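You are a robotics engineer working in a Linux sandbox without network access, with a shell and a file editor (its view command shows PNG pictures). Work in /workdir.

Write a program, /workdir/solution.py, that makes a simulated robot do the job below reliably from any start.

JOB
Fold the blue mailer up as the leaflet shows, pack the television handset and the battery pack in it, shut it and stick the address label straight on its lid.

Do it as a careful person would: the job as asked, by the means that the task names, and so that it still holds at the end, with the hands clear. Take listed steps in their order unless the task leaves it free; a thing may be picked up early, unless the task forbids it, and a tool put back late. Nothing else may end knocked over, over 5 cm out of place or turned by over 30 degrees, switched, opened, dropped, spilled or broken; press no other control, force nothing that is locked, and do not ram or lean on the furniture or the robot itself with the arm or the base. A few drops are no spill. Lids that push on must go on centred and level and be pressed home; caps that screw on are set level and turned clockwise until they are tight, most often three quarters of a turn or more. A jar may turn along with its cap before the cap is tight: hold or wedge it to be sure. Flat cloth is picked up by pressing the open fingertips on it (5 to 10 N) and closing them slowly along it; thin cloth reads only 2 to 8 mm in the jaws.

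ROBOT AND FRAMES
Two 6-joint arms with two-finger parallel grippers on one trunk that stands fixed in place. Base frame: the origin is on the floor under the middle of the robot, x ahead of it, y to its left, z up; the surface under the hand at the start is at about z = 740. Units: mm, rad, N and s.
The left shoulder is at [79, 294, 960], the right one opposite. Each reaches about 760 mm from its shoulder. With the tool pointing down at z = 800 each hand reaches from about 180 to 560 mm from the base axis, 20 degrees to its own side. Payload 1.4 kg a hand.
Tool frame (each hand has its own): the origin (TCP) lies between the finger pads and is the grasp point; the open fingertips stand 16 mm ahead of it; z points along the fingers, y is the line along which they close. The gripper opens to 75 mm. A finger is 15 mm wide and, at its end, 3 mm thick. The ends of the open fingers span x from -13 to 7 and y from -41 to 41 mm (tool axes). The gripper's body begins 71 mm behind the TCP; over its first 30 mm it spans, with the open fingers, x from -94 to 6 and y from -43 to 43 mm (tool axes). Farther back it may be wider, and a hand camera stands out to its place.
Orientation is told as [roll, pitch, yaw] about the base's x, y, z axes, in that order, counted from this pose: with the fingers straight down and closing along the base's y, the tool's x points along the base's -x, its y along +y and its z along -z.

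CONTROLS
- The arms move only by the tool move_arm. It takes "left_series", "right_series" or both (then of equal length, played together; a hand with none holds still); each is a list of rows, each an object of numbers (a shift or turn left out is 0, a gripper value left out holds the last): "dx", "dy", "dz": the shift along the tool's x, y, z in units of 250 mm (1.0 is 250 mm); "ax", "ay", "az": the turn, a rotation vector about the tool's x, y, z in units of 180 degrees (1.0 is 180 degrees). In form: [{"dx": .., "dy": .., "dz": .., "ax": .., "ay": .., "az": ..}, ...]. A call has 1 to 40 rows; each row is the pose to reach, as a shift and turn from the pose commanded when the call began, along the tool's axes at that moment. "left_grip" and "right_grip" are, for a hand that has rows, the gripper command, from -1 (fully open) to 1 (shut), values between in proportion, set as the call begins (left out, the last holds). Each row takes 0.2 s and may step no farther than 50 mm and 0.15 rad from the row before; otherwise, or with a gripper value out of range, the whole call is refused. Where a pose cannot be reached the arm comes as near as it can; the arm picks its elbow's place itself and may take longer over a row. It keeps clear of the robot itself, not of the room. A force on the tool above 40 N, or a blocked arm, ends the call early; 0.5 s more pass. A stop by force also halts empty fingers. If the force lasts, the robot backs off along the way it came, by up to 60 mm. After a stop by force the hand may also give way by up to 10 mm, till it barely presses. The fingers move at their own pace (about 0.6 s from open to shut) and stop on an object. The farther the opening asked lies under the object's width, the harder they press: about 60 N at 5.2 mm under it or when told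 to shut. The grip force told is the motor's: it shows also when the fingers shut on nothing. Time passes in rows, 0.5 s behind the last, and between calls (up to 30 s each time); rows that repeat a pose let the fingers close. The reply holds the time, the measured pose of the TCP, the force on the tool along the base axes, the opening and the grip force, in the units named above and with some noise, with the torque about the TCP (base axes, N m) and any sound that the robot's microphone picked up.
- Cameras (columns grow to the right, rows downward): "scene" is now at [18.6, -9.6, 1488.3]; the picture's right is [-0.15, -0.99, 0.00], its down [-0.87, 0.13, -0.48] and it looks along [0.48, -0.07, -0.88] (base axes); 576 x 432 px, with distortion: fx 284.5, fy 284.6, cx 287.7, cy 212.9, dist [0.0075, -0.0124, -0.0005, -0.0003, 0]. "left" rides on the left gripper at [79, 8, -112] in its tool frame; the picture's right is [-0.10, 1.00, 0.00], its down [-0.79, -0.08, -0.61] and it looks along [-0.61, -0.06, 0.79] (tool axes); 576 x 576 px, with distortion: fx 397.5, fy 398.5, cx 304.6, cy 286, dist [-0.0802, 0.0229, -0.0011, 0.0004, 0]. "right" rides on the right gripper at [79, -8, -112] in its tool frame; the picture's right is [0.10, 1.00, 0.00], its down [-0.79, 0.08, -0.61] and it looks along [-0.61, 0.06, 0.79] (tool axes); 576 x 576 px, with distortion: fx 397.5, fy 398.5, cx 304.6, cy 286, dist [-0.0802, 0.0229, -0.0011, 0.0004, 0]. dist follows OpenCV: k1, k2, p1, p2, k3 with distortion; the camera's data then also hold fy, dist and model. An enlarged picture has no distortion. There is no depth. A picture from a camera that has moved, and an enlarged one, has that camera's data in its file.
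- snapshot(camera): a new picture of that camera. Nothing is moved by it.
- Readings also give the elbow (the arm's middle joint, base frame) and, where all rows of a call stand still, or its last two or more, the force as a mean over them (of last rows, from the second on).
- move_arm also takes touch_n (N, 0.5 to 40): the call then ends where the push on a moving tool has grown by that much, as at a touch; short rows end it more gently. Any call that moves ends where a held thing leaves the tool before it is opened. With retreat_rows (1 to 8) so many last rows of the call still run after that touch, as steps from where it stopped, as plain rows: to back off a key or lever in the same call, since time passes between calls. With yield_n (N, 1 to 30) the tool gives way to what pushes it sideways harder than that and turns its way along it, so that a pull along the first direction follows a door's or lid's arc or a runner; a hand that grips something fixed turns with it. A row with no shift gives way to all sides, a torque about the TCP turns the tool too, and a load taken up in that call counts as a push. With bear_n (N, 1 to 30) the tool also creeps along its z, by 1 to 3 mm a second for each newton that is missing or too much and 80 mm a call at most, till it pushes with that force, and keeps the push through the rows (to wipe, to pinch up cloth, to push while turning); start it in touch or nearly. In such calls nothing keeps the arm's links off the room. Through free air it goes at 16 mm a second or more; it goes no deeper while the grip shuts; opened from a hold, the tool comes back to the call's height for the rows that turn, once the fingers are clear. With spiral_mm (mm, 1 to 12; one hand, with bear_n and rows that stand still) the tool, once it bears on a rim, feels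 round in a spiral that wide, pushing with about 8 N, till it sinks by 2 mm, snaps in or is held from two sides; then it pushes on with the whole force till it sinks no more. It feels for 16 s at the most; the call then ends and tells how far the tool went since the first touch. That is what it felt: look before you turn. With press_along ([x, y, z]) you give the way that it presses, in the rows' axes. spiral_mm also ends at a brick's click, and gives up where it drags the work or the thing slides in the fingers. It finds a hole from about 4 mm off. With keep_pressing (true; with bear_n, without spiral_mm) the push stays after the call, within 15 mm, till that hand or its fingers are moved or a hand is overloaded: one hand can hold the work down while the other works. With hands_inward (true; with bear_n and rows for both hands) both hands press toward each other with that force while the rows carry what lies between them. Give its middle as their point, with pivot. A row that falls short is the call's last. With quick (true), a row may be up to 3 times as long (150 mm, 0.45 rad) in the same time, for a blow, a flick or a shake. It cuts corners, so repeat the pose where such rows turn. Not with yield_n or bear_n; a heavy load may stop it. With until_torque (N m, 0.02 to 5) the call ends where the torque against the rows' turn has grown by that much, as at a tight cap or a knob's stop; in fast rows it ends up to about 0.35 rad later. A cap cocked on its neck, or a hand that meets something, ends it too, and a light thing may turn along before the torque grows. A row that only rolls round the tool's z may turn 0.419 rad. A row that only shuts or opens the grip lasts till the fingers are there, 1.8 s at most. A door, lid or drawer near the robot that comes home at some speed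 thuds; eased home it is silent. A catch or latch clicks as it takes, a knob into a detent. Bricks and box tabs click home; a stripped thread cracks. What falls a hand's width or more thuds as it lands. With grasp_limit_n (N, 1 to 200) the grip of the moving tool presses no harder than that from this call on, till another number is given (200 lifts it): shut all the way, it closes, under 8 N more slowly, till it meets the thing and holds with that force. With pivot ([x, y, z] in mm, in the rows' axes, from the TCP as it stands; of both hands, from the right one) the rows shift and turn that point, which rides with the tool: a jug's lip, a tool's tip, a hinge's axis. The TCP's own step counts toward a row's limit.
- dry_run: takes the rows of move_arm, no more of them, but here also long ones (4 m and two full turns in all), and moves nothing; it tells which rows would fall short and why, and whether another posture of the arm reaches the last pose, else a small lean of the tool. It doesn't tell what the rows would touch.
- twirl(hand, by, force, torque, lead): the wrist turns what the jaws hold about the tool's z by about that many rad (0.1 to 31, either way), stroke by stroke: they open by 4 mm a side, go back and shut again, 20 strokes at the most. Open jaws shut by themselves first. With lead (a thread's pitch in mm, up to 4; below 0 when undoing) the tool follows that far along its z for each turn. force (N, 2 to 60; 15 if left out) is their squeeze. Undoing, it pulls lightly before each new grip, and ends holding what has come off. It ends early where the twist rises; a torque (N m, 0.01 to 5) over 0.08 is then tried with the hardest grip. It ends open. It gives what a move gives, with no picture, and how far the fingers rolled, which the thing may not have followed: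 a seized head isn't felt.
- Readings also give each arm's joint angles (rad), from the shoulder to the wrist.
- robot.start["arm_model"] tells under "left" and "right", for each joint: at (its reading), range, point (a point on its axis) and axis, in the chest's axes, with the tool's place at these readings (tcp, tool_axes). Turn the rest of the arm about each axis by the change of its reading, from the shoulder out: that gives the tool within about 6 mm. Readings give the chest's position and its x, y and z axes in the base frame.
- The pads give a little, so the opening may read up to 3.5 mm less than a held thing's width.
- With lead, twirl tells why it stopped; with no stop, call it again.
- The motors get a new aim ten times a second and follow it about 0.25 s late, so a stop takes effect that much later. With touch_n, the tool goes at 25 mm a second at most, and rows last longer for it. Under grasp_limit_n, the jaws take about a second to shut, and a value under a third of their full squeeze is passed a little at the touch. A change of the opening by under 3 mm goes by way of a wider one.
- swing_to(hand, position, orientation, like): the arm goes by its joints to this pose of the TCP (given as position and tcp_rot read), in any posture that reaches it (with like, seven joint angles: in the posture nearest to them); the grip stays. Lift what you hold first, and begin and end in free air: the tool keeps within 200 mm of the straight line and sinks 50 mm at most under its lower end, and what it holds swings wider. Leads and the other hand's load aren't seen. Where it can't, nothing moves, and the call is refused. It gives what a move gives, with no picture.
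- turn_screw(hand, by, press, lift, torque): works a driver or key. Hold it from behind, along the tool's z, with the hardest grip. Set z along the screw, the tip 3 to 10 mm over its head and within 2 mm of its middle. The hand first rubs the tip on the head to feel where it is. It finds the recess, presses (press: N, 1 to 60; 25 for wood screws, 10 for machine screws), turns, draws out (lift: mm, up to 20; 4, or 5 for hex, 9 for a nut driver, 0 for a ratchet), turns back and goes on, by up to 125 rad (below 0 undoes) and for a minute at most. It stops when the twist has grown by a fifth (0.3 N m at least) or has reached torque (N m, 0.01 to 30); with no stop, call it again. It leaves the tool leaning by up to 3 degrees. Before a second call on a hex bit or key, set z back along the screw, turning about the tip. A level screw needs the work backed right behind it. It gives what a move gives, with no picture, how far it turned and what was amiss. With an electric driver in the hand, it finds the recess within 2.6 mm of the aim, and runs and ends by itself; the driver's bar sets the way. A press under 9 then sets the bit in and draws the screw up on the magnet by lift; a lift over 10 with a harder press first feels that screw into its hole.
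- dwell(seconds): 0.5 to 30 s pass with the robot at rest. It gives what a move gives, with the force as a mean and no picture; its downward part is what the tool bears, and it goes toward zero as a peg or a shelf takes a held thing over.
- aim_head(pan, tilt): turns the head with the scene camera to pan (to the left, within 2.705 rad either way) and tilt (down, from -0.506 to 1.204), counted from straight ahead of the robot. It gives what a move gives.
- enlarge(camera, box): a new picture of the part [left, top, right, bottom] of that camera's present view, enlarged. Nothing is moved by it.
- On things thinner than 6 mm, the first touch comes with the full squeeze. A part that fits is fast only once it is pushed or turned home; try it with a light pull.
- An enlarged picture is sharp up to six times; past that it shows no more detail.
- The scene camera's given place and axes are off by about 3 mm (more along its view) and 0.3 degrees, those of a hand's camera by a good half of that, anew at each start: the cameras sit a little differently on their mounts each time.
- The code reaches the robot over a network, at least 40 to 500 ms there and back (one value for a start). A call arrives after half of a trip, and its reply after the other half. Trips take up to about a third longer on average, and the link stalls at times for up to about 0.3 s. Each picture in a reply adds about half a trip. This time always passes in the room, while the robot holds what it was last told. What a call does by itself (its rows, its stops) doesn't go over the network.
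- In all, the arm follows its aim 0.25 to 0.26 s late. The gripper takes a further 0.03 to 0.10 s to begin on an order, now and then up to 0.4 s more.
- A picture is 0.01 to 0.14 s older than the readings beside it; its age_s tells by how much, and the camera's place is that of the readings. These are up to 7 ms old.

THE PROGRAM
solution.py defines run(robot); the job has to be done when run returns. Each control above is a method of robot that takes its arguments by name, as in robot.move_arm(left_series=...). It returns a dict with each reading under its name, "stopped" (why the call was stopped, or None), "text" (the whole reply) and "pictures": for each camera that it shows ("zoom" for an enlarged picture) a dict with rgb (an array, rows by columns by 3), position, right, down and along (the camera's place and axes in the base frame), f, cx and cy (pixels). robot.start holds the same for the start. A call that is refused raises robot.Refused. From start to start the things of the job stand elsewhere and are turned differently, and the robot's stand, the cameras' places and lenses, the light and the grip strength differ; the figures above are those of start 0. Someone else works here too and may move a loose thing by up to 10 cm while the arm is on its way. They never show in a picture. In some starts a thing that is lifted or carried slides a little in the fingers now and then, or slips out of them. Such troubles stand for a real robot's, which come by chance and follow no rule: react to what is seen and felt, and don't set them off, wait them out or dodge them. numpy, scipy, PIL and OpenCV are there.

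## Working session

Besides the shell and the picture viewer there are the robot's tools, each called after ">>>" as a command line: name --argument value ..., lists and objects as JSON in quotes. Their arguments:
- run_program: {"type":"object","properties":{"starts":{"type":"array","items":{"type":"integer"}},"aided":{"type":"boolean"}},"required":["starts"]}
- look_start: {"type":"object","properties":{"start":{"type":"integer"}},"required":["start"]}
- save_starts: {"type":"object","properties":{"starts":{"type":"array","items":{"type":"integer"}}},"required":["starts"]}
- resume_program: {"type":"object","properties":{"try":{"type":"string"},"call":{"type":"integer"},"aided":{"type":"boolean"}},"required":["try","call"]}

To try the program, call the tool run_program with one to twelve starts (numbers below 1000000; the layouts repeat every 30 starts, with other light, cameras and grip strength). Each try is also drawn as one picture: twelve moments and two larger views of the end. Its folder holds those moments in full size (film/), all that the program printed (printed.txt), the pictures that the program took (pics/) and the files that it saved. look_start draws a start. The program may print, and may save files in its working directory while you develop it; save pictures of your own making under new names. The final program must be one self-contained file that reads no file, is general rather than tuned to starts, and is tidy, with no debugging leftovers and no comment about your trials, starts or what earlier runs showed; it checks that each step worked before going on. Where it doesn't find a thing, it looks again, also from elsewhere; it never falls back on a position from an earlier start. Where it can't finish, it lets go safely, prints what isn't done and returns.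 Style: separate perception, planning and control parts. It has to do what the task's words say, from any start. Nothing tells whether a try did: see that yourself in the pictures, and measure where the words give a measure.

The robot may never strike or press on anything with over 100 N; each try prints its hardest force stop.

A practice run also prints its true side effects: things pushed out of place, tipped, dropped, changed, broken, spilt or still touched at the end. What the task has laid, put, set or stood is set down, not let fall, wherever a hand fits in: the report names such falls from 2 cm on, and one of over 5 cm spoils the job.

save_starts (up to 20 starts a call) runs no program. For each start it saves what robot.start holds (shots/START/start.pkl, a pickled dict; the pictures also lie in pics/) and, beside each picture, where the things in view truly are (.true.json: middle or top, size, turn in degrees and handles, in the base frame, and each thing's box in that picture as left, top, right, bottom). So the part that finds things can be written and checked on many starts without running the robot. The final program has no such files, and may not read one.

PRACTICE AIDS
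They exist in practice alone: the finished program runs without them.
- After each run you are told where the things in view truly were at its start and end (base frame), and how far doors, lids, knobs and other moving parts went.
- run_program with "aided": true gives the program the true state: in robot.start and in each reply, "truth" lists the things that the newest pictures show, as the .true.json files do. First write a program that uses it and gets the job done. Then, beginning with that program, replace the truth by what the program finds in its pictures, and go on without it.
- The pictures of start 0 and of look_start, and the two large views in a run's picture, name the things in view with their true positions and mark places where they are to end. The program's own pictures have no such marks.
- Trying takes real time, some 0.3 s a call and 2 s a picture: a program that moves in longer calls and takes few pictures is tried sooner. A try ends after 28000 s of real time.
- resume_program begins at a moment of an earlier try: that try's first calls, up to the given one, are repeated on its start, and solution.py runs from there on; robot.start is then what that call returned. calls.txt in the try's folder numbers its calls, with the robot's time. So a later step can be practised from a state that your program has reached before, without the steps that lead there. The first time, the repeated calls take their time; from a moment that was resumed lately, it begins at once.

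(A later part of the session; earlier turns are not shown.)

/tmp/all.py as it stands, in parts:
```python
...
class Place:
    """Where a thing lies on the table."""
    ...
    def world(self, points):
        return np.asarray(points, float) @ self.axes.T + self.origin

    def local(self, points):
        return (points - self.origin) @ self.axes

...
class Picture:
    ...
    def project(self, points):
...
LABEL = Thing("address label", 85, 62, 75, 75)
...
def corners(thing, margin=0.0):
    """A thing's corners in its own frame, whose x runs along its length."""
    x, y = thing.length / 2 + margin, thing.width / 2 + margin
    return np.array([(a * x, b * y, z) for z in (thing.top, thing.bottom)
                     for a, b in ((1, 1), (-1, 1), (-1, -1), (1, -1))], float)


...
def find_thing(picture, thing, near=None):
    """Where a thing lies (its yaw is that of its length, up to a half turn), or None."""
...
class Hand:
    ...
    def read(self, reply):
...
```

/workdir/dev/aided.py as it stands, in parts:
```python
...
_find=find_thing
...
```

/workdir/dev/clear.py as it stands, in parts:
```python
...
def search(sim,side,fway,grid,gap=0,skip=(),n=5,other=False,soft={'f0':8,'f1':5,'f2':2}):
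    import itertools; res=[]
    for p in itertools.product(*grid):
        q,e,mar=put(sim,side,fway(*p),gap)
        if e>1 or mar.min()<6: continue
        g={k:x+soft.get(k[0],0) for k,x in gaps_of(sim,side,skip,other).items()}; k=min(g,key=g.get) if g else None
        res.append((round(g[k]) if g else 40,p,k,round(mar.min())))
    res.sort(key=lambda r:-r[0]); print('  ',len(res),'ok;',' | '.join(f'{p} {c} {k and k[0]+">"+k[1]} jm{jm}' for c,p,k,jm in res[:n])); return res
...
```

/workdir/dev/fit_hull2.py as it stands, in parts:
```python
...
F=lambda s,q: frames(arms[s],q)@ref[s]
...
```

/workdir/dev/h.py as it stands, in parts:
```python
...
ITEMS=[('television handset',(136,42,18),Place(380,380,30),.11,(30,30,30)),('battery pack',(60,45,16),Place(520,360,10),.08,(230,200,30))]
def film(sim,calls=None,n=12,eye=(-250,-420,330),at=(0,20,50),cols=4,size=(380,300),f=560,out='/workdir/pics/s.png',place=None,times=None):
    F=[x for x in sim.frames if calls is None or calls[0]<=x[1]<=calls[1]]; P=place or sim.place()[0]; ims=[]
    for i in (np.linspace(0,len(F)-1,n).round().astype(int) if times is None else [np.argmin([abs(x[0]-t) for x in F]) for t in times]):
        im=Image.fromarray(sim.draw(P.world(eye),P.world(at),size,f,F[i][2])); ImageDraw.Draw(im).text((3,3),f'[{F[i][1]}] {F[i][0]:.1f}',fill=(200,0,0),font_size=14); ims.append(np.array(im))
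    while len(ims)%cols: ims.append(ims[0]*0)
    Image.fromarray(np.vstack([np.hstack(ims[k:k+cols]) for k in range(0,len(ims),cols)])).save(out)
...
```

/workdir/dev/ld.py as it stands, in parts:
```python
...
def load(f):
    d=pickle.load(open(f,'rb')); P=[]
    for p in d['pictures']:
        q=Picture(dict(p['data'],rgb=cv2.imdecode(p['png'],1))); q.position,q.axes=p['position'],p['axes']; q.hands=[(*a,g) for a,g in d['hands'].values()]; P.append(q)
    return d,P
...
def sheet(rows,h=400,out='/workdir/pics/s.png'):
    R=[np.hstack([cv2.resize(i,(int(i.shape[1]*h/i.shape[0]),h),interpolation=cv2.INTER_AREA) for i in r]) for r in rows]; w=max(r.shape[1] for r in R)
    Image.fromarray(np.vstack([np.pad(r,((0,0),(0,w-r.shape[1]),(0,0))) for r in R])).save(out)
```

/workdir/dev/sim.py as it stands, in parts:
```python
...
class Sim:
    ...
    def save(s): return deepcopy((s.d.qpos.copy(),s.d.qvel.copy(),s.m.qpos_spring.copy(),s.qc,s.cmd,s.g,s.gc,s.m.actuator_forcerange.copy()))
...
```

```bash
cd /workdir; ls runs/085_start44/pics | grep -E "^5[45]" | tr '\n' ' '; cat > /tmp/v1.py <<'E'
import sys,glob,cv2,numpy as np
from PIL import Image
ims=[]
for a in sys.argv[3:]:
    r,n=a.split(':'); fs=sorted(glob.glob(f'/workdir/runs/{r}/pics/{n}*.png'))
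    for f in fs:
        im=np.array(Image.open(f).convert('RGB')); h=int(sys.argv[2]); im=cv2.resize(im,(int(im.shape[1]*h/im.shape[0]),h),interpolation=cv2.INTER_AREA); cv2.putText(im,r[-2:]+':'+f.split('/')[-1][:-4],(4,16),0,0.5,(255,255,0),1); ims.append(im)
c=int(sys.argv[1]); R=[np.hstack(ims[i:i+c]) for i in range(0,len(ims),c)]; w=max(r.shape[1] for r in R)
Image.fromarray(np.vstack([np.pad(r,((0,0),(0,w-r.shape[1]),(0,0))) for r in R])).save('/workdir/pics/s.png')
E
python3 - <<'E'
import json,glob
for f in sorted(glob.glob('/workdir/runs/085_start44/pics/5[45]*.json'))[:3]: print(f, list(json.load(open(f)).keys()))
E
```

```text
543_zoom.json 543_zoom.png 544_left.json 544_left.png 548_zoom.json 548_zoom.png 549_left.json 549_left.png 557_zoom.json 557_zoom.png 558_left.json 558_left.png /workdir/runs/085_start44/pics/543_zoom.json ['position', 'right', 'down', 'along', 'f', 'cx', 'cy', 'age_s']
/workdir/runs/085_start44/pics/544_left.json ['position', 'right', 'down', 'along', 'f', 'cx', 'cy', 'fy', 'dist', 'model', 'age_s']
/workdir/runs/085_start44/pics/548_zoom.json ['position', 'right', 'down', 'along', 'f', 'cx', 'cy', 'age_s']
```

```bash
cd /workdir; cat > /tmp/v2.py <<'E'
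exec(open('/workdir/dev/ld.py').read())
import sys
rows=[]
for f in sys.argv[1:]:
    d,P=load('/workdir/runs/'+f); p=P[0]; im=np.clip(p.rgb,0,255).astype(np.uint8).copy()
    L=find_thing(p,LABEL,d['near'] and Place(**d['near']))
    if L:
        for th,sh in((LABEL,0),):
            px=p.project(L.world(corners(th)*(1,1,0)+(0,0,75))); 
            for q in px: cv2.circle(im,tuple(np.round(q).astype(int)),3,(255,0,0),-1)
    t=d['truth']['address label']; print(f,L,t['centre'],t['yaw'],d['truth']['label feeder'])
    rows.append(im)
sheet([rows[:3],rows[3:]] if len(rows)>3 else [rows],h=480)
E
ls runs/085_start{35,41,37}/thing_0[45]*.pkl | tr '\n' ' '; python3 /tmp/v2.py 085_start44/thing_0548.pkl 085_start35/thing_0591.pkl 085_start41/thing_0574.pkl | cut -c1-420
```

```text
runs/085_start35/thing_0427.pkl runs/085_start35/thing_0429.pkl runs/085_start35/thing_0431.pkl runs/085_start35/thing_0444.pkl runs/085_start35/thing_0446.pkl runs/085_start35/thing_0448.pkl runs/085_start35/thing_0582.pkl runs/085_start35/thing_0584.pkl runs/085_start35/thing_0591.pkl runs/085_start37/thing_0486.pkl runs/085_start37/thing_0488.pkl runs/085_start37/thing_0489.pkl runs/085_start37/thing_0491.pkl runs/085_start37/thing_0498.pkl runs/085_start41/thing_0407.pkl runs/085_start41/thing_0409.pkl runs/085_start41/thing_0411.pkl runs/085_start41/thing_0545.pkl runs/085_start41/thing_0547.pkl runs/085_start41/thing_0548.pkl runs/085_start41/thing_0550.pkl runs/085_start41/thing_0551.pkl runs/085_start41/thing_0553.pkl runs/085_start41/thing_0554.pkl runs/085_start41/thing_0556.pkl runs/085_start41/thing_0574.pkl Traceback (most recent call last):
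  File "/tmp/v2.py", line 6, in <module>
    L=find_thing(p,LABEL,d['near'] and Place(**d['near']))
  File "/workdir/dev/aided.py", line 43, in find_thing
    got=_find(picture,thing,near); j=DEV['job']; t=biased(j,thing.name) if thing.name in DEV['truth'] else None
                                     ~~~^^^^^^^
KeyError: 'job'
```

View /workdir/pics/s.png

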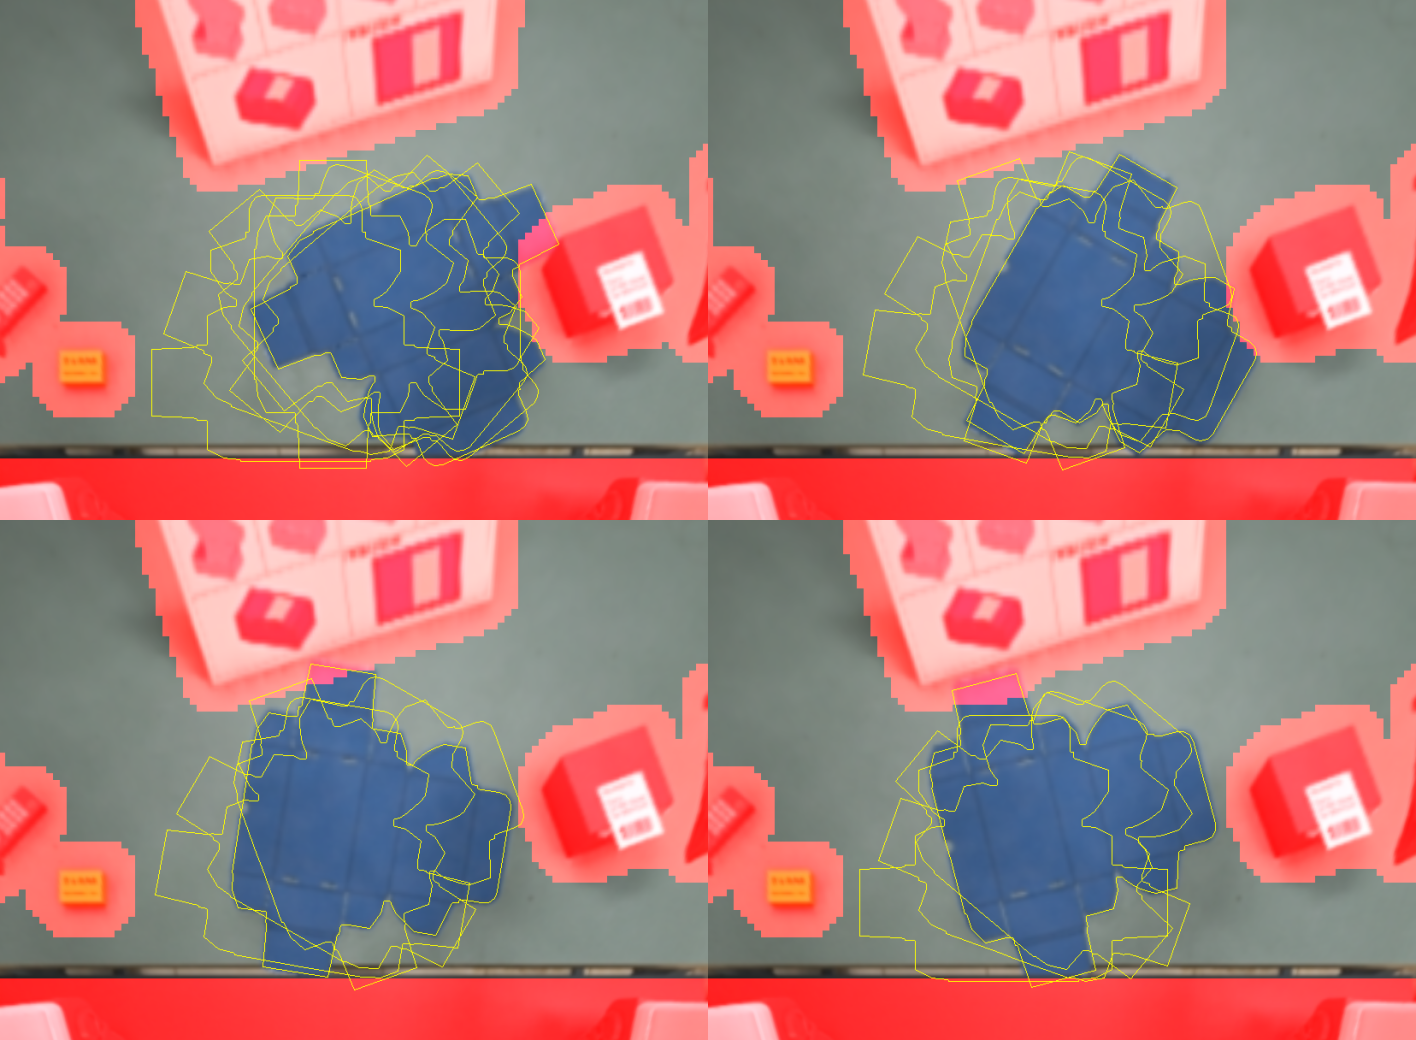

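```bash
cd /workdir; sed -i 's/L=find_thing/L=_find/' /tmp/v2.py; python3 /tmp/v2.py 085_start44/thing_0548.pkl 085_start35/thing_0591.pkl 085_start41/thing_0574.pkl | sed 's/np.float64//g' | cut -c1-330
```

```text
085_start44/thing_0548.pkl Place(x=(318.5), y=(-415.75), yaw=(166.25)) [327.0, -414.0, 815.0] -104.0 {'name': 'label feeder', 'centre': [366.0, -424.0, 777.0], 'size': [120.0, 118.0, 75.0], 'yaw': -104.0, 'tilt': 0, 'foot_top_z': [740.0, 815.0], 'n': 548}
085_start35/thing_0591.pkl Place(x=(388.5), y=(-484.75), yaw=(172.75)) [403.0, -470.0, 815.0] -95.0 {'name': 'label feeder', 'centre': [443.0, -473.0, 777.0], 'size': [120.0, 118.0, 75.0], 'yaw': -95.0, 'tilt': 0, 'foot_top_z': [740.0, 815.0], 'n': 591}
085_start41/thing_0574.pkl Place(x=(358.5), y=(-534.0), yaw=(213.0)) [382.0, -522.0, 815.0] -57.0 {'name': 'label feeder', 'centre': [416.0, -500.0, 777.0], 'size': [120.0, 118.0, 75.0], 'yaw': -57.0, 'tilt': 0, 'foot_top_z': [740.0, 815.0], 'n': 574}
```

View /workdir/pics/s.png

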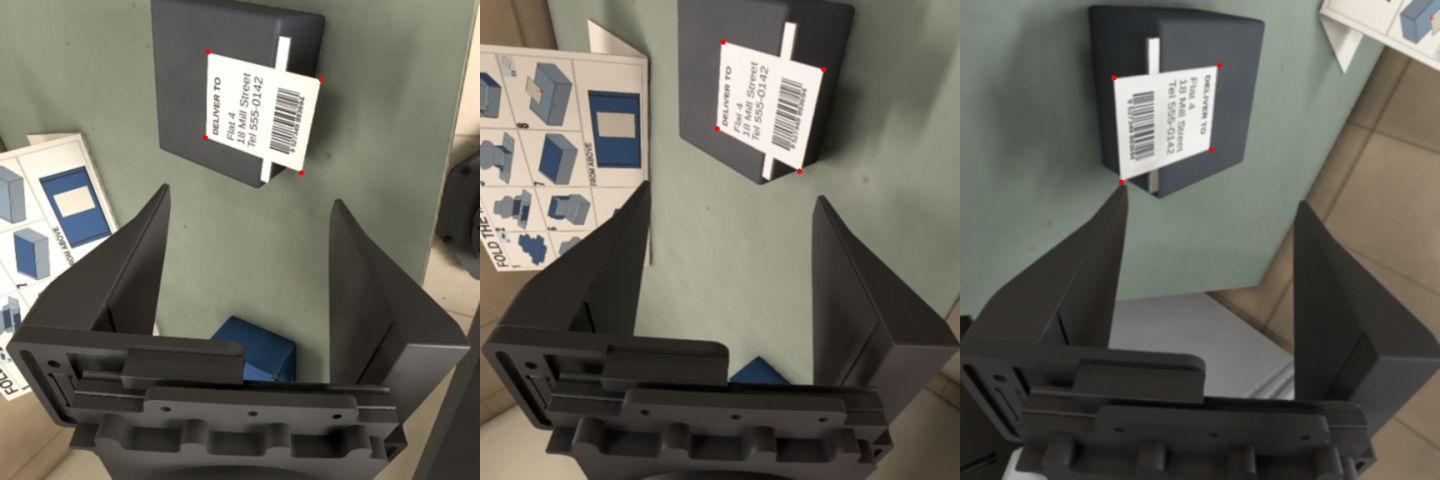

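```bash
cd /workdir; cat > /tmp/v3.py <<'E'
exec(open('/workdir/dev/ld.py').read())
rows=[]
for f in ('085_start44/thing_0548.pkl','085_start35/thing_0591.pkl','085_start41/thing_0574.pkl'):
    d,P=load('/workdir/runs/'+f); p=P[0]
    L=_find(p,LABEL,Place(**d['near'])); F=replace(L,yaw=L.yaw+90)
    u,v=np.mgrid[-70:70:0.25,-60:110:0.25]
    px=p.project(F.world(np.dstack([u,v,np.full(u.shape,75.)]))).astype(np.float32)
    im=cv2.remap(np.clip(p.rgb*1.0,0,255).astype(np.uint8),px[...,0],px[...,1],cv2.INTER_LINEAR)
    im=(255*(im/255.)**0.6).astype(np.uint8)
    for x in range(-40,1,10): cv2.line(im,((x+60)*4,0),((x+60)*4,25),(255,0,0)); cv2.putText(im,str(x),((x+60)*4-12,40),0,0.35,(255,0,0))
    print(F.local(p.position)); rows.append(im[:,:460])
sheet([rows],h=560)
E
python3 /tmp/v3.py
```

```text
[  72.7 -116.1  275.6]
[  63.6 -153.3  245.9]
[ -75.  -147.4  235.2]
```

View /workdir/pics/s.png

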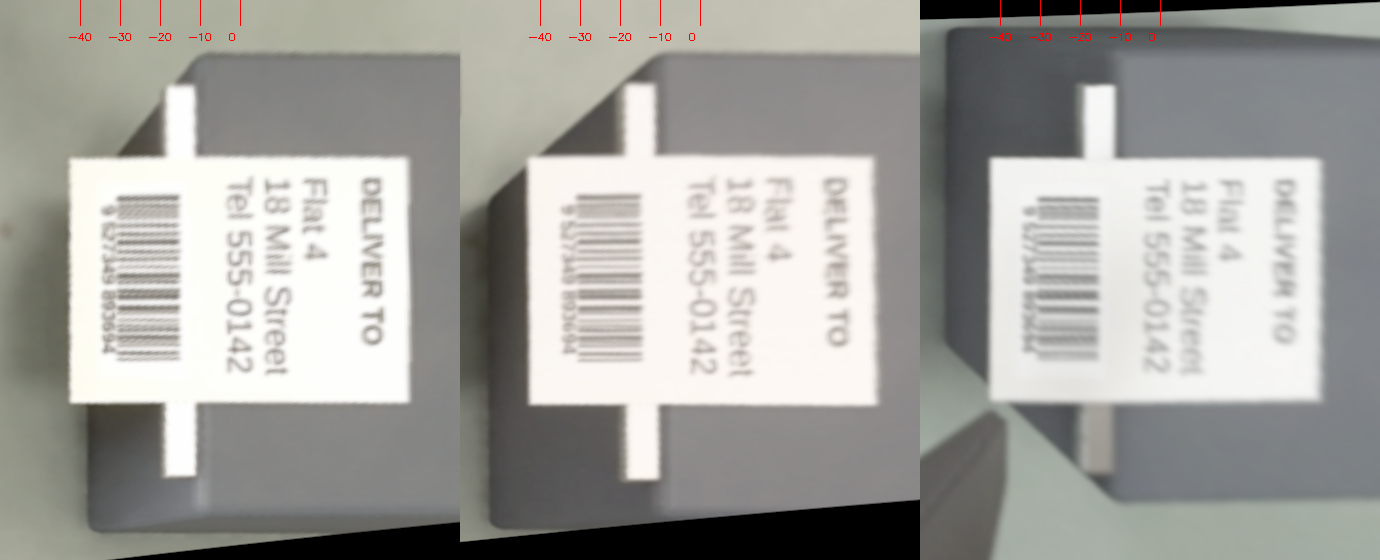

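```bash
cd /workdir; sed -n '/def raise_side_wall/,$p' src/f_walls.py; for s in 30 31 33 34 35 37 39 40 41 43 44 47; do echo "$s: $(grep -E '^--- ' runs/085_start$s/log.txt | sed -E 's/--- //; s/ \(call.*//; s/slide the mailer to.*/S/; s/the //g' | awk '/raise right wall/{f=1} /pack /{f=0} f' | tr '\n' ',')"; done
```

```text
    def raise_side_wall(self, side):
        """Pry a side wall up, push it upright and crease its top."""
        mailer, holder = self.mailer, holding(self.mailer, -side)
        inner, edge, upright = ("inner", side), vec(side * 224.5, 0), at_side_wall(side, 4, -4)
        u, _, w = np.abs(folded(mailer.angles, inner, (*edge, 0)))
        if w < 13:
            self.pry(side, inner, edge, upright, holder, 54)
        else:
            first = rolling(mailer, side, WEDGE)[0].moved()
            if u > 185:
                first = mailer.way((side * (u + 12), 0, np.clip(w - 12, 4, 50)), upright)
            self.reach({side: first, -side: holder.moved(UP * 14)}, dict.fromkeys(SIDES, 0))
            self.bear({-side: holder})
        self.push_side_wall(side, rolling(mailer, side, WEDGE), holder)
        if u > 185 and self.hands[side].push() @ mailer.place.axes @ U * side > -0.8:
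            raise Setback("a side wall slipped off the finger")
        self.push_side_wall(side, rolling(mailer, side, LIFT), holder)
        self.iron_ridge(side, holder)

    def push_side_wall(self, side, ways, holder, gap=0):
        DEV["chunk"] = DEV.get("roll chunk", 40)  # DEV
        self.body.insist({side: ways, -side: [resisting(holder, way) for way in ways]}, {side: gap}, step=10)

    def iron_ridge(self, side, holder):
        """Press the narrow strip at the top of a raised side wall flat."""
        mailer = self.mailer
        for ways in (((3.5, 4),), ((4.5, 12), (5.5, 22, 6), (5.5, 22, 16))):
            self.push_side_wall(side, [ironing(mailer, side, *way) for way in ways], holder)
        eased = ironing(mailer, side, 2, 2, 5)
        self.go({side: [eased, eased.moved(mailer.place.axes @ vec(75 * side, 0, 22))], -side: [holder]}, step=20)
        self.lift_off([-side], 80)

    def press_side_wall(self, side):
        """Press on the ridge of a side wall whose tabs stand in their slots, till they click."""
        mailer, holder = self.mailer, holding(self.mailer, -side)
        self.reach({side: ironing(mailer, side, 0, 0, 1, 76).moved(14 * UP), -side: holder.moved(UP * 14)},
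                   dict.fromkeys(SIDES, 0))
        self.bear({-side: holder})
        for ways in (((0, 0), (0.5, 4, 4)), ((1, 14, 6),), ((2, 22, 8),)):
            if self.body.clicks < TABS:
                self.push_side_wall(side, [ironing(mailer, side, *way, lean=76) for way in ways], holder)
        self.lift_off(SIDES, 40)

    def lock_side_wall(self, side):
        """Tuck a creased side wall's inner panel in and stroke it down till its tabs click."""
        mailer, holder = self.mailer, holding(self.mailer, -side)
        first = rolling(mailer, side, STRADDLE)[0].moved(mailer.place.axes @ vec(16 * side, 0, 14))
        self.reach({side: first, -side: holder.moved(UP * 14)}, {side: STRADDLE[0], -side: 0})
        self.bear({-side: holder})
        for stroke in (STRADDLE, *TUCK):
            self.push_side_wall(side, rolling(mailer, side, stroke), holder, stroke[0])
        self.lock_tabs(side)
        self.lift_off([side], 100)
        self.lift_off([-side], 80)

    def lock_tabs(self, side):
        """Pinch the wall and stroke it downward till both of its tabs have clicked."""
        mailer, move = self.mailer, self.body.insist
        for grip in (11, 15, 21):
            move({side: [pinching(mailer, side, 28, 2, 3)]}, {side: 11.5})
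            move({side: [pinching(mailer, side, 26, 5, 6)]}, {side: 0}, grasp_limit_n=grip)
            rolled = self.hands[side].gap > 2.5 * CARD
            if rolled:
                move({side: [pinching(mailer, side, height, grip - 1) for height in (22, 16, 12)]})
                move({side: [pinching(mailer, side, 14, 0, 3)]})
            move({}, {side: 18}, grasp_limit_n=200)
            if self.body.clicks >= TABS or not rolled:
                break
30: raise right wall,lock right wall,raise left wall,lock left wall,
31: raise right wall,lock right wall,lock right wall,lock right wall,lock right wall,lock right wall,
33: raise right wall,lock right wall,raise left wall,lock left wall,
34: raise right wall,lock right wall,lock right wall,raise left wall,lock left wall,
35: raise right wall,lock right wall,lock right wall,press right wall home,raise left wall,lock left wall,lock left wall,lock left wall,
37: raise right wall,lock right wall,raise left wall,lock left wall,
39: raise right wall,raise right wall,lock right wall,raise left wall,lock left wall,press left wall home,lock left wall,
40: raise right wall,lock right wall,raise left wall,lock left wall,
41: raise right wall,lock right wall,press right wall home,raise left wall,lock left wall,
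43: raise right wall,lock right wall,raise left wall,lock left wall,
44: raise right wall,lock right wall,lock right wall,press right wall home,raise left wall,lock left wall,lock left wall,
47: raise right wall,lock right wall,lock right wall,raise left wall,lock left wall,
```

```bash
cd /workdir; awk '/--- raise the right wall/{f=1} f' runs/085_start31/log.txt | grep -v checkpoint | cut -c1-170 | sed 's/<work_through//' | head -64
```

```text
--- raise the right wall (call 237)
[241] pry<raise_side_wall t=577 |r[224  -2  -2] P[-8.8  0.8 -4.5] g0 |l[-45  -5   0] P[  5.   -0.2 -14. ] g0 box(410,66,-92,t0) Rfe=90 Rbe=88
[242] pry<raise_side_wall t=582 |r[193  -1  65] P[-2.2  0.9 -2. ] g0 |l[-47  -4  -1] P[  1.7  -0.2 -14.1] g0 Ro=10 Rt=19 Ri=34
[243] insist<push_side_wall t=586 |r[166   3  10] P[-6.   0.7 -2.2] g0 Ro=8 Rt=18 Ri=39
[244] insist<push_side_wall t=591 |r[68  1 76] P[-2.1  0.3 -3. ] g0 Rfe=101 Rbe=99 Ro=91 Rt=30 Ri=46
[245] insist<push_side_wall t=593 |r[64  3 65] P[-1.5  0.6 -3.6] g0 B=80 Rfe=97 Rbe=95 Rw=21 Rt=49
[246] insist<push_side_wall t=599 |r[64  1 58] P[ -2.4   0.6 -20. ] g0 Rfe=90 Rbe=92 Ro=90 Rt=72 Ri=27
[247] iron_ridge<raise_side_wall t=601 |r[143   4  85] P[ 1.1 -0.2 -0. ] g0 Rbe=89 Ro=50 Rt=39 Ri=23
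## (402,71,-92) 0.97 B=80 L=-30 T=-14 Ro=50 Ri=62(t39)
--- lock the right wall (call 253)
[256] insist<push_side_wall t=623 |r[74  2 63] P[-0.1 -0.4  0.7] g62 Rbe=90 Rw=20 Ro=90 Rt=46 Ri=26
[257] insist<push_side_wall t=625 |r[72  2 54] P[-1.3 -0.4 -1.6] g56 Rfe=94 Rbe=93 Ro=91 Rt=57 Ri=34
[258] insist<push_side_wall t=626 |r[73  2 47] P[-0.5 -0.2 -1.6] g50 Rfe=92 Rbe=94 Rt=67 Ri=43
[259] insist<push_side_wall t=628 |r[76  2 40] P[-0.3  0.1 -2.3] g45 Rfe=90 Ro=90 Rt=74 Ri=50
[260] insist<push_side_wall t=630 |r[82  2 30] P[-0.3  0.1 -2.8] g34 B=81 Rbe=91 Ro=89 Rt=75 Ri=70
[261] insist<push_side_wall t=632 |r[91  3 25] P[-0.1 -0.5 -1.8] g18 Ro=90 Rt=72 Ri=96
[262] insist<lock_tabs t=633 |r[93  2 25] P[ 0.2 -0.8 -0.6] g12 Rt=70 Ri=105
[263] insist<lock_tabs t=636 |r[95  1 25] P[-0.1 -0.7 -4.2] g8 B=82 Rbe=90 Rt=69 Ri=111
[264] insist<lock_tabs t=640 |r[95  1 22] P[ -1.1   0.6 -14.5] g8
[265] insist<lock_tabs t=641 |r[95  2 24] P[-1.   0.3 -4.4] g8
[266] insist<lock_tabs t=643 |r[93  3 25] P[-0.9  0.4 -4.8] g18 Rfe=89 Rbe=89 Ro=89 Rt=66 Ri=105
[267] insist<lock_tabs t=644 |r[93  2 26] P[ 0.1 -0.8 -0.9] g12 Rfe=90 Rbe=90 Ro=90 Rt=67 Ri=109
[268] insist<lock_tabs t=646 |r[94  1 25] P[-0.2 -0.5 -4.6] g9 Rt=68 Ri=112
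[269] insist<lock_tabs t=650 |r[95  0 22] P[ -1.1   0.7 -18.5] g9 Rt=70 Ri=110
[270] insist<lock_tabs t=652 |r[95  2 24] P[-1.   0.3 -4.4] g9
[271] insist<lock_tabs t=654 |r[93  3 25] P[-0.8  0.3 -4.6] g18 Rfe=89 Rbe=89 Ro=89 Rt=65 Ri=105
[272] insist<lock_tabs t=655 |r[93  1 26] P[ 0.2 -0.7 -1. ] g11 Rfe=90 Rbe=90 Ro=90 Rt=66 Ri=111
[273] insist<lock_tabs t=657 |r[95  2 25] P[-0.2 -0.6 -4.6] g9 Rt=68 Ri=112
   NEAR {'arms': (5, 15, '4[-118,0,-165]>2[-173,-79,-72]')}
[274] insist<lock_tabs t=661 |r[95 -1 21] P[ -1.1   0.8 -24.4] g9
[275] insist<lock_tabs t=663 |r[94  2 25] P[-1.1  0.6 -5.1] g9
[276] insist<lock_tabs t=665 |r[93  2 26] P[-0.9  0.5 -5.2] g17 Rfe=89 Rbe=89 Ro=89 Rt=66 Ri=105
## (402,70,-91) 0.97 T=-7 Ro=52 Ri=107(t42) Li=-2 Rw=23 Rfe=86 Rbe=80
--- lock the right wall (call 283)
[286] insist<push_side_wall t=690 |r[76  2 62] P[-2.2  0.5 -0.3] g63 box(411,67,-92,t0) F=82 B=81 Rbe=88 Ro=86 Rt=42 Ri=67
[287] insist<push_side_wall t=691 |r[74  2 53] P[-2.2 -0.1 -2. ] g56 Rbe=89 Ro=87
[288] insist<push_side_wall t=693 |r[77  0 44] P[-1.  -0.1 -1.7] g50 Ro=83 Rt=47 Ri=75
[289] insist<push_side_wall t=694 |r[79  0 38] P[-0.3  0.  -1.9] g45 B=82 Rbe=88 Ro=85 Rt=49 Ri=82
[290] insist<push_side_wall t=696 |r[83  0 26] P[ 0.   0.3 -2. ] g35 Rbe=89 Ro=88 Rt=56 Ri=94
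[291] insist<push_side_wall t=697 |r[91  1 22] P[-0.2 -0.  -1.2] g20 Ro=89 Rt=64 Ri=104
[292] insist<lock_tabs t=700 |r[94 -1 23] P[ 0.5 -0.8  0.5] g14 Rfe=90 Rbe=90 Ro=90 Rt=65 Ri=111
[293] insist<lock_tabs t=702 |r[94 -2 22] P[ 0.4 -0.5 -3.2] g9 Rt=66 Ri=114
[294] insist<lock_tabs t=706 |r[95 -3 20] P[ -0.6   0.7 -13.6] g9 Rt=67 Ri=113
[295] insist<lock_tabs t=707 |r[95 -1 22] P[-0.5  0.5 -3.4] g9
[296] insist<lock_tabs t=709 |r[93 -1 22] P[-0.3  0.4 -3.1] g18 Rfe=89 Rbe=89 Rt=65 Ri=108
[297] insist<lock_tabs t=710 |r[94 -1 26] P[ 0.  -0.1 -1.5] g11 Rfe=90 Rbe=90 Rt=64 Ri=113
[298] insist<lock_tabs t=712 |r[95 -2 26] P[-0.2  0.2 -5.3] g9 Rt=66 Ri=114
[299] insist<lock_tabs t=716 |r[95 -3 22] P[ -1.    1.2 -19. ] g9 Rt=68 Ri=112
[300] insist<lock_tabs t=718 |r[95 -1 25] P[-1.   1.1 -5.3] g9
[301] insist<lock_tabs t=719 |r[91  1 24] P[-0.4  0.7 -4.5] g18 Rfe=89 Rbe=89 Ro=89 Rt=63 Ri=105
[302] insist<lock_tabs t=721 |r[94  1 26] P[ 0.1 -0.4 -1.4] g11 Rfe=90 Rbe=90 Ro=90 Rt=65 Ri=112
[303] insist<lock_tabs t=723 |r[95  0 25] P[-0.2 -0.1 -5.1] g9 Rt=66 Ri=114
[304] insist<lock_tabs t=727 |r[96 -3 21] P[ -0.9   1.  -24.4] g9 Rt=68 Ri=112
[305] insist<lock_tabs t=728 |r[94  0 25] P[-1.   0.9 -5.2] g9
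[306] insist<lock_tabs t=730 |r[92  0 23] P[-0.3  0.3 -3.5] g18 Rfe=89 Rbe=89 Ro=89 Rt=64 Ri=106
## (402,70,-91) 0.97 Ro=52 Ri=108(t42) Rbe=84
--- lock the right wall (call 313)
[316] insist<push_side_wall t=754 |r[76  2 62] P[-1.9  0.1 -0.7] g62 Ro=86 Rt=42 Ri=68
[317] insist<push_side_wall t=756 |r[74  1 52] P[-1.1 -0.4 -0.3] g56
[318] insist<push_side_wall t=757 |r[77  0 43] P[-0.8 -0.2 -1.7] g50 Rbe=88 Ro=82 Rt=47 Ri=75
[319] insist<push_side_wall t=759 |r[79  1 36] P[-0.2  0.1 -1.5] g51 Ro=85 Rt=48 Ri=84
[320] insist<push_side_wall t=762 |r[82  1 26] P[ 0.1  0.2 -1.7] g34 Rbe=89 Ro=88 Rt=56 Ri=94
[321] insist<push_side_wall t=763 |r[90  2 21] P[ 0.1 -0.3 -0.2] g20 Ro=89 Rt=63 Ri=104
[322] insist<lock_tabs t=765 |r[93  0 22] P[ 0.7 -0.9  1.1] g12 Rfe=90 Rbe=90 Ro=90 Rt=65 Ri=112
```

```bash
cd /workdir; cat > /tmp/w1.py <<'E'
import re,sys,glob
for f in sorted(glob.glob(sys.argv[1])):
    side=None; cur={}; out=[]
    for l in open(f):
        m=re.match(r'--- (raise|lock|press) the (right|left) wall',l)
        if l.startswith('---'):
            if out: print(f[5:16],' '.join(out)); out=[]
            side=m and m[2][0].upper(); kind=m and m[1]; k=0
            if m: out=[kind+side]
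            continue
        if l.startswith('['):
            for a,b in re.findall(r'([RL][oti])=(-?\d+)',l): cur[a]=b
        if not side: continue
        if 'click' in l: out.append('CLICK'*l.count('click'))
        if l.startswith('[') and ('push_side_wall' in l or 'iron' in l or 'lock_tabs' in l):
            k+=1
            h=re.search(r'\|'+side.lower()+r'\[\s*(-?\d+)\s+(-?\d+)\s+(-?\d+)\]',l)
            if (kind=='raise' and k in(2,4,5)) or (kind=='lock' and k in(1,2,3,4,5,6,8,9)): out.append((f'({abs(int(h[1]))},{h[3]})' if h else '')+f"{cur.get(side+'t')}/{cur.get(side+'i')}")
E
python3 /tmp/w1.py 'runs/085_start*/log.txt' | sed 's/085_start//' | awk '!($1==31 && n++>2)' | cut -c1-190
```

```text
30 raiseR (70,73)60/13 (67,57)85/13 (146,83)49/5
30 lockR (73,63)62/7 (72,54)75/14 (73,49)83/22 (76,41)87/34 (84,34)87/34 (83,29)90/55 90/55 (94,30)90/55 CLICKCLICK
30 raiseL (69,72)60/13 (66,57)86/10 (144,84)49/5
30 lockL (74,61)63/7 (72,54)78/9 (75,48)87/18 (77,40)88/35 (81,31)89/53 (90,27)90/74 71/104 (93,24)71/104 CLICKCLICK
31 raiseR (68,76)30/46 (64,58)72/27 (143,85)39/23
31 lockR (74,63)46/26 (72,54)57/34 (73,47)67/43 (76,40)74/50 (82,30)75/70 (91,25)72/96 (95,25)69/111 (95,22)69/111
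31 lockR (76,62)42/67 (74,53)42/67 (77,44)47/75 (79,38)49/82 (83,26)56/94 (91,22)64/104 (94,22)66/114 (95,20)67/113
33 raiseR (69,73)60/13 (65,56)89/10 (144,85)50/5
33 lockR (73,65)61/6 (71,56)76/8 (74,50)85/18 (77,43)89/30 (80,34)91/48 (89,31)91/70 (91,31)72/101 (91,27)72/102 CLICKCLICK
33 raiseL (70,74)52/17 (66,56)85/12 (144,86)48/8
33 lockL (74,62)60/10 (72,55)76/12 (75,49)85/21 (78,40)87/37 (82,31)88/54 (91,25)87/77 (94,27)87/77 (95,26)87/110 CLICKCLICK
34 raiseR (68,74)52/20 (65,54)83/16 (144,83)47/9
34 lockR (74,67)55/10 (72,57)69/15 (74,51)78/23 (77,44)85/32 (80,35)88/48 (90,32)89/73 76/93 (91,29)77/93
34 lockR (75,64)49/65 (73,53)49/65 (77,44)53/67 (79,38)54/77 (83,28)63/85 (91,24)72/94 (94,24)69/111 (95,17)73/107 CLICKCLICK
34 raiseL (70,74)53/16 (67,56)85/12 (146,87)48/7
34 lockL (74,63)60/8 (72,55)75/11 (75,49)84/18 (78,41)87/33 (81,31)88/54 (90,26)88/76 88/76 (95,27)88/110 CLICKCLICK
35 raiseR (70,74)54/17 (66,55)82/16 (145,83)47/8
35 lockR (75,65)58/9 (73,56)74/14 (75,50)80/24 (78,43)85/36 (82,34)89/51 (91,31)90/73 72/101 (93,27)72/102
35 lockR (76,66)48/65 (73,55)48/65 (77,46)52/68 (79,39)52/79 (84,27)65/86 (90,22)73/94 70/110 (94,20)70/110
35 pressR CLICKCLICK
35 raiseL (71,73)56/12 (67,56)86/11 (145,86)49/4
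35 lockL (74,62)61/5 (71,55)77/8 (74,49)87/16 (77,40)88/32 (81,31)89/53 (89,26)89/74 73/100 (92,26)73/100
35 lockL (78,61)49/65 (74,52)49/65 (77,44)53/66 (80,39)51/79 (84,26)65/86 (90,21)73/94 (94,24)73/94 (95,24)71/109
35 lockL (78,59)49/65 (74,52)49/65 (78,44)53/66 (80,37)54/78 (82,25)63/85 (90,21)73/93 (95,21)70/110 70/110 CLICKCLICK
37 raiseR (70,73)54/19 (67,56)84/15 (145,83)48/9
37 lockR (74,64)57/10 (72,55)74/14 (73,48)82/23 (76,41)87/32 (81,34)89/50 (90,32)90/72 74/98 (92,25)74/98 CLICKCLICK
37 raiseL (70,74)56/12 (67,58)86/11 (145,87)49/4
37 lockL (75,62)62/6 (71,55)77/8 (74,47)87/17 (77,40)89/32 (81,29)89/54 (89,26)89/54 (94,26)89/75 (93,27)89/75 CLICKCLICK
39 raiseR (137,47)36/21
39 raiseR (69,74)56/21 (65,56)88/11 (145,85)50/10
39 lockR (75,65)56/11 (73,56)74/14 (73,48)85/21 (76,43)89/30 (81,35)90/49 (90,32)89/72 74/96 (92,30)74/96 CLICKCLICK
39 raiseL (70,74)60/12 (66,57)90/8 (144,87)51/4
39 lockL (74,63)63/5 (72,56)77/7 (75,49)91/13 (78,42)92/29 (81,32)92/49 (90,27)92/71 71/102 (94,25)71/103
39 pressL
39 lockL (78,60)51/64 (74,52)51/64 (78,44)55/67 (80,37)53/78 (83,25)66/84 (90,20)75/93 (95,24)74/93 (95,23)74/93 CLICKCLICK
40 raiseR (69,74)53/16 (65,54)82/16 (146,85)46/8
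40 lockR (74,64)57/9 (71,55)66/19 (74,48)74/30 (76,41)81/39 (80,32)85/55 (89,27)88/75 (94,27)70/110 (94,19)78/103 CLICKCLICK
40 raiseL (70,74)56/16 (66,58)85/12 (145,86)48/8
40 lockL (76,63)60/9 (72,56)75/12 (75,49)84/20 (78,42)87/34 (81,31)88/54 (90,27)88/75 (94,28)88/75 (94,28)69/109 CLICKCLICK
41 raiseR (68,74)48/21 (64,51)83/16 (142,84)46/10
41 lockR (73,65)53/11 (71,57)65/18 (72,51)72/28 (76,43)80/36 (81,34)83/55 (89,29)88/73 70/104 (92,24)70/104
41 pressR CLICKCLICK
41 raiseL (70,74)58/12 (67,58)87/10 (147,87)50/4
41 lockL (78,62)63/6 (74,54)80/9 (75,48)88/18 (78,42)89/32 (82,30)89/55 (91,26)88/76 (95,27)88/76 (96,27)73/108 CLICKCLICK
43 raiseR (69,73)59/16 (66,56)83/14 (145,82)48/7
43 lockR (75,64)59/9 (73,56)73/14 (74,50)81/24 (77,43)85/35 (83,34)88/54 (91,31)76/92 (93,30)76/104 (94,29)69/110 CLICKCLICK
43 raiseL (71,73)54/12 (68,55)86/11 (145,86)49/4
43 lockL (75,61)62/6 (73,55)77/8 (76,49)87/15 (79,42)89/31 (82,31)89/52 (91,27)90/74 (94,27)90/74 (95,26)70/110 CLICKCLICK
44 raiseR (70,74)55/17 (66,57)82/16 (144,85)46/8
44 lockR (74,65)57/10 (72,57)66/20 (74,50)73/33 (77,43)80/40 (81,33)85/56 (90,31)87/74 74/96 (92,27)75/96
44 lockR (75,63)48/66 (73,53)48/66 (77,44)52/69 (79,37)53/79 (83,26)62/87 (91,22)67/99 (96,22)68/112 (95,19)71/109
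44 pressR CLICKCLICK
44 raiseL (71,74)53/16 (67,54)86/12 (144,87)49/7
44 lockL (76,62)62/9 (74,56)76/11 (75,48)86/19 (78,42)87/32 (83,32)88/54 (91,27)88/74 (94,28)71/103 (94,24)71/103
44 lockL (79,61)49/65 (74,54)49/65 (78,46)52/66 (82,38)57/74 (86,28)66/84 (93,23)73/94 (96,24)69/111 (96,20)77/104 CLICKCLICK
47 raiseR (68,75)49/22 (65,54)86/14 (144,86)48/10
47 lockR (76,67)54/11 (73,56)70/14 (73,49)80/22 (77,42)86/31 (81,34)89/48 (90,32)76/85 (93,31)76/85 (94,30)76/110
47 lockR (76,63)48/65 (75,52)48/65 (80,44)53/67 (81,38)51/79 (84,26)62/86 (92,22)72/94 70/110 (97,21)72/108 CLICKCLICK
47 raiseL (72,74)51/12 (68,56)86/12 (146,87)49/4
47 lockL (75,61)62/5 (71,55)76/8 (74,48)87/16 (77,41)88/32 (82,30)88/56 (87,26)88/56 (92,27)88/56 (92,27)88/56 CLICKCLICK
```

```bash
cd /workdir; cat > /tmp/w2.py <<'E'
import re,sys,glob
for f in sorted(glob.glob(sys.argv[1])):
    side=None; cur={}; out=[]; k=0
    for l in list(open(f))+['---']:
        m=re.match(r'--- (lock) the (right|left) wall',l)
        if l.startswith('---'):
            if out: print(f[14:16],' '.join(out)); out=[]
            side=m and m[2][0].upper(); k=0
            if m: out=[side]
            continue
        if l.startswith('['):
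            for a,b in re.findall(r'([RL][oti])=(-?\d+)',l): cur[a]=b
        if not side: continue
        if 'click' in l: out.append('C'*l.count('click'))
        if l.startswith('[') and 'lock_tabs' in l:
            h=re.search(r'\|'+side.lower()+r'\[\s*(-?\d+)\s+(-?\d+)\s+(-?\d+)\] P\[\s*(\S+)\s+(\S+)\s+(\S+)\s*\] g(\d+)',l)
            if k%5==0: out.append('|')
            if k%5 in(1,2): out.append((f'z{h[3]} P{-float(h[6]):.0f} g{h[7]} ' if h else '- ')+f"t{cur.get(side+'t')}"+(' >' if k%5==1 else ''))
            k+=1
E
python3 /tmp/w2.py 'runs/085_start*/log.txt' | cut -c1-170; awk '/--- raise the right wall/{f=1} f' runs/085_start39/log.txt | head -14 | cut -c1-170
```

```text
30 R | z26 P1 g12 t90 > z25 P4 g9 t90 | z27 P1 g12 t69 > z26 P5 g9 t70 CC |
30 L | - t71 > z24 P17 g12 t71 | z26 P0 g11 t69 > z26 P4 g9 t70 CC |
31 R | z25 P4 g8 t69 > z22 P14 g8 t69 | z25 P5 g9 t68 > z22 P18 g9 t70 | z25 P5 g9 t68 > z21 P24 g9 t68
31 R | z22 P3 g9 t66 > z20 P14 g9 t67 | z26 P5 g9 t66 > z22 P19 g9 t68 | z25 P5 g9 t66 > z21 P24 g9 t68
31 R | z21 P2 g9 t66 > z19 P13 g9 t67 | z22 P3 g9 t67 > z19 P17 g9 t68 | z24 P4 g9 t66 > z19 P24 g9 t68
31 R | z22 P3 g9 t67 > z20 P13 g9 t67 | z22 P3 g9 t66 > z19 P17 g9 t68 | z24 P4 g9 t66 > z18 P23 g9 t68
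31 R | z21 P3 g9 t65 > z19 P13 g9 t65 | z23 P4 g9 t65 > z20 P18 g9 t67 | z24 P4 g9 t66 > z19 P23 g9 t67
33 R | z31 P6 g12 t72 > z27 P16 g12 t72 | z26 P1 g11 t69 > z26 P5 g9 t70 | z28 P2 g11 t78 > z27 P5 g9 t78 CC |
33 L | z27 P1 g12 t87 > z26 P5 g9 t87 CC |
34 R | - t76 > z29 P17 g14 t77 | z28 P1 g12 t80 > z27 P4 g9 t69 | z28 P1 g14 t69 > - t69 | z22 P25 g8 t69 > z28 P6 g8 t69
34 R | z24 P4 g9 t69 > z17 P12 g9 t73 | z26 P5 g9 t74 > z21 P18 g9 t80 CC
34 L | - t88 > z27 P6 g8 t88 | z26 P0 g12 t69 > z25 P4 g9 t70 CC |
35 R | - t72 > z27 P16 g13 t72 | z26 P5 g9 t70 > z23 P19 g9 t70 | z27 P1 g12 t69 > z26 P4 g9 t69 |
35 R | - t70 > z20 P13 g9 t70 | z25 P5 g9 t70 > z21 P18 g9 t76 | z23 P4 g9 t75 > z18 P23 g9 t75
35 L | - t73 > z26 P18 g13 t73 | z26 P4 g9 t70 > - t70 | z26 P5 g8 t70 > z21 P27 g8 t70
35 L | z24 P-0 g12 t73 > z24 P4 g9 t71 | z23 P-1 g12 t69 > z23 P4 g9 t70 | z23 P0 g12 t69 > z24 P5 g9 t70 |
35 L | z21 P1 g9 t70 > - t70 | z23 P4 g9 t70 > z21 P20 g9 t70 CC
37 R | - t74 > z25 P15 g14 t74 | z27 P2 g12 t76 > z26 P6 g9 t69 CC |
37 L | z27 P1 g11 t89 > z27 P6 g9 t69 CC |
39 R | - t74 > z30 P17 g14 t74 | z28 P1 g11 t74 > z27 P5 g9 t74 CC |
39 L | - t71 > z25 P17 g13 t71 | z25 P3 g9 t69 > z23 P20 g9 t70 | z26 P4 g8 t69 > z21 P26 g8 t70
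39 L | z24 P-0 g12 t74 > z23 P4 g9 t74 CC |
40 R | z27 P5 g9 t70 > z19 P12 g10 t78 | z22 P3 g9 t77 > z19 P17 g9 t77 CC
40 L | z28 P2 g12 t88 > z28 P6 g10 t69 CC |
41 R | - t70 > z24 P15 g12 t70 | z27 P1 g12 t71 > z26 P4 g9 t69 | z24 P1 g11 t75 > z23 P4 g8 t75 |
41 L | z27 P1 g11 t88 > z27 P5 g9 t73 | z25 P0 g12 t74 > z24 P5 g9 t74 CC |
43 R | z30 P2 g12 t76 > z29 P6 g10 t69 | z22 P-0 g12 t76 > z21 P3 g9 t76 CC |
43 L | z27 P2 g11 t90 > z26 P6 g9 t70 | z25 P1 g12 t69 > z25 P5 g9 t70 CC |
44 R | - t74 > z27 P16 g14 t75 | z28 P2 g11 t69 > z27 P5 g9 t70 | z29 P2 g14 t69 > z28 P2 g12 t70 | z29 P6 g18 t69 >
44 R | z22 P3 g9 t68 > z19 P13 g9 t71 | z23 P4 g9 t70 > z20 P18 g9 t75 | z22 P3 g9 t75 > z17 P22 g9 t79
44 L | z28 P5 g12 t71 > z24 P17 g12 t71 | z26 P4 g9 t69 > z23 P20 g9 t69 | z26 P0 g12 t71 > z25 P4 g8 t71 |
44 L | z24 P3 g9 t69 > z20 P15 g9 t77 | z24 P4 g9 t76 > z20 P19 g9 t76 CC
47 R | z31 P2 g12 t76 > z30 P6 g9 t76 | z33 P4 g12 t70 > z32 P7 g9 t69 | z33 P3 g14 t68 > z29 P2 g14 t70 | z29 P6 g18 t68 >
47 R | - t70 > z21 P14 g9 t72 | z25 P5 g9 t72 > z21 P18 g9 t75 | z25 P4 g9 t75 > z19 P24 g9 t75 CC
47 L | z27 P0 g12 t88 > z27 P5 g9 t88 CC |
--- raise the right wall (call 259)
[263] pry<raise_side_wall t=582 |r[223  -2  -2] P[-8.6  0.3 -3.3] g0 |l[-45  -4   3] P[  5.7   0.2 -16.2] g0 B=86 Rfe=89 Rbe=89 Lbe=88
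[264] pry<raise_side_wall t=587 |r[196  -1  63] P[-2.2  0.  -0.4] g0 |l[-47  -4   2] P[  2.4   0.2 -16.1] g0 Ro=10 Rt=26 Ri=22
[265] insist<push_side_wall t=590 |r[164  -2  11] P[-4.4  0.4 -1. ] g0 Ro=8 Rt=36 Ri=21
[266] insist<push_side_wall t=593 |r[137   0  47] P[-43.7  26.2  10. ] g0 |l[-46  -2   4] P[  2.3   0.5 -17.4] g0
      > stopped in row 9 (right hand): the force on the tool passed its limit at 40 N (the readings are from after the stop); the commanded pose is now the measured one R
!!! setback stopped in row 9 (right hand): the force on the tool passed its limit at 40 N (the readings are from after the stop); the commanded pose is now the measured o
[267] insist<recover t=594 |r[138   0  47] P[-0.1  0.  -0.2] g14 Ro=59
[268] insist<recover t=596 |r[162  -9 133] P[-0.7  0.3 -1.6] g14
[269] settle<insist t=597 |r[162  -8 134] P[-0.6  0.3 -1.4] g14
[270] insist<recover t=598 |l[-46  -2   5] P[-0.1 -0.1  0.5] g14 B=85
[271] insist<recover t=601 |l[-83 -13 129] P[-0.6 -0.4  3.4] g14 Ro=26
[272] settle<insist t=601 |l[-83 -12 131] P[-0.1 -0.2 -0. ] g14
## (404,72,-92) 0.99 Ro=26 Ri=27(t16)
```

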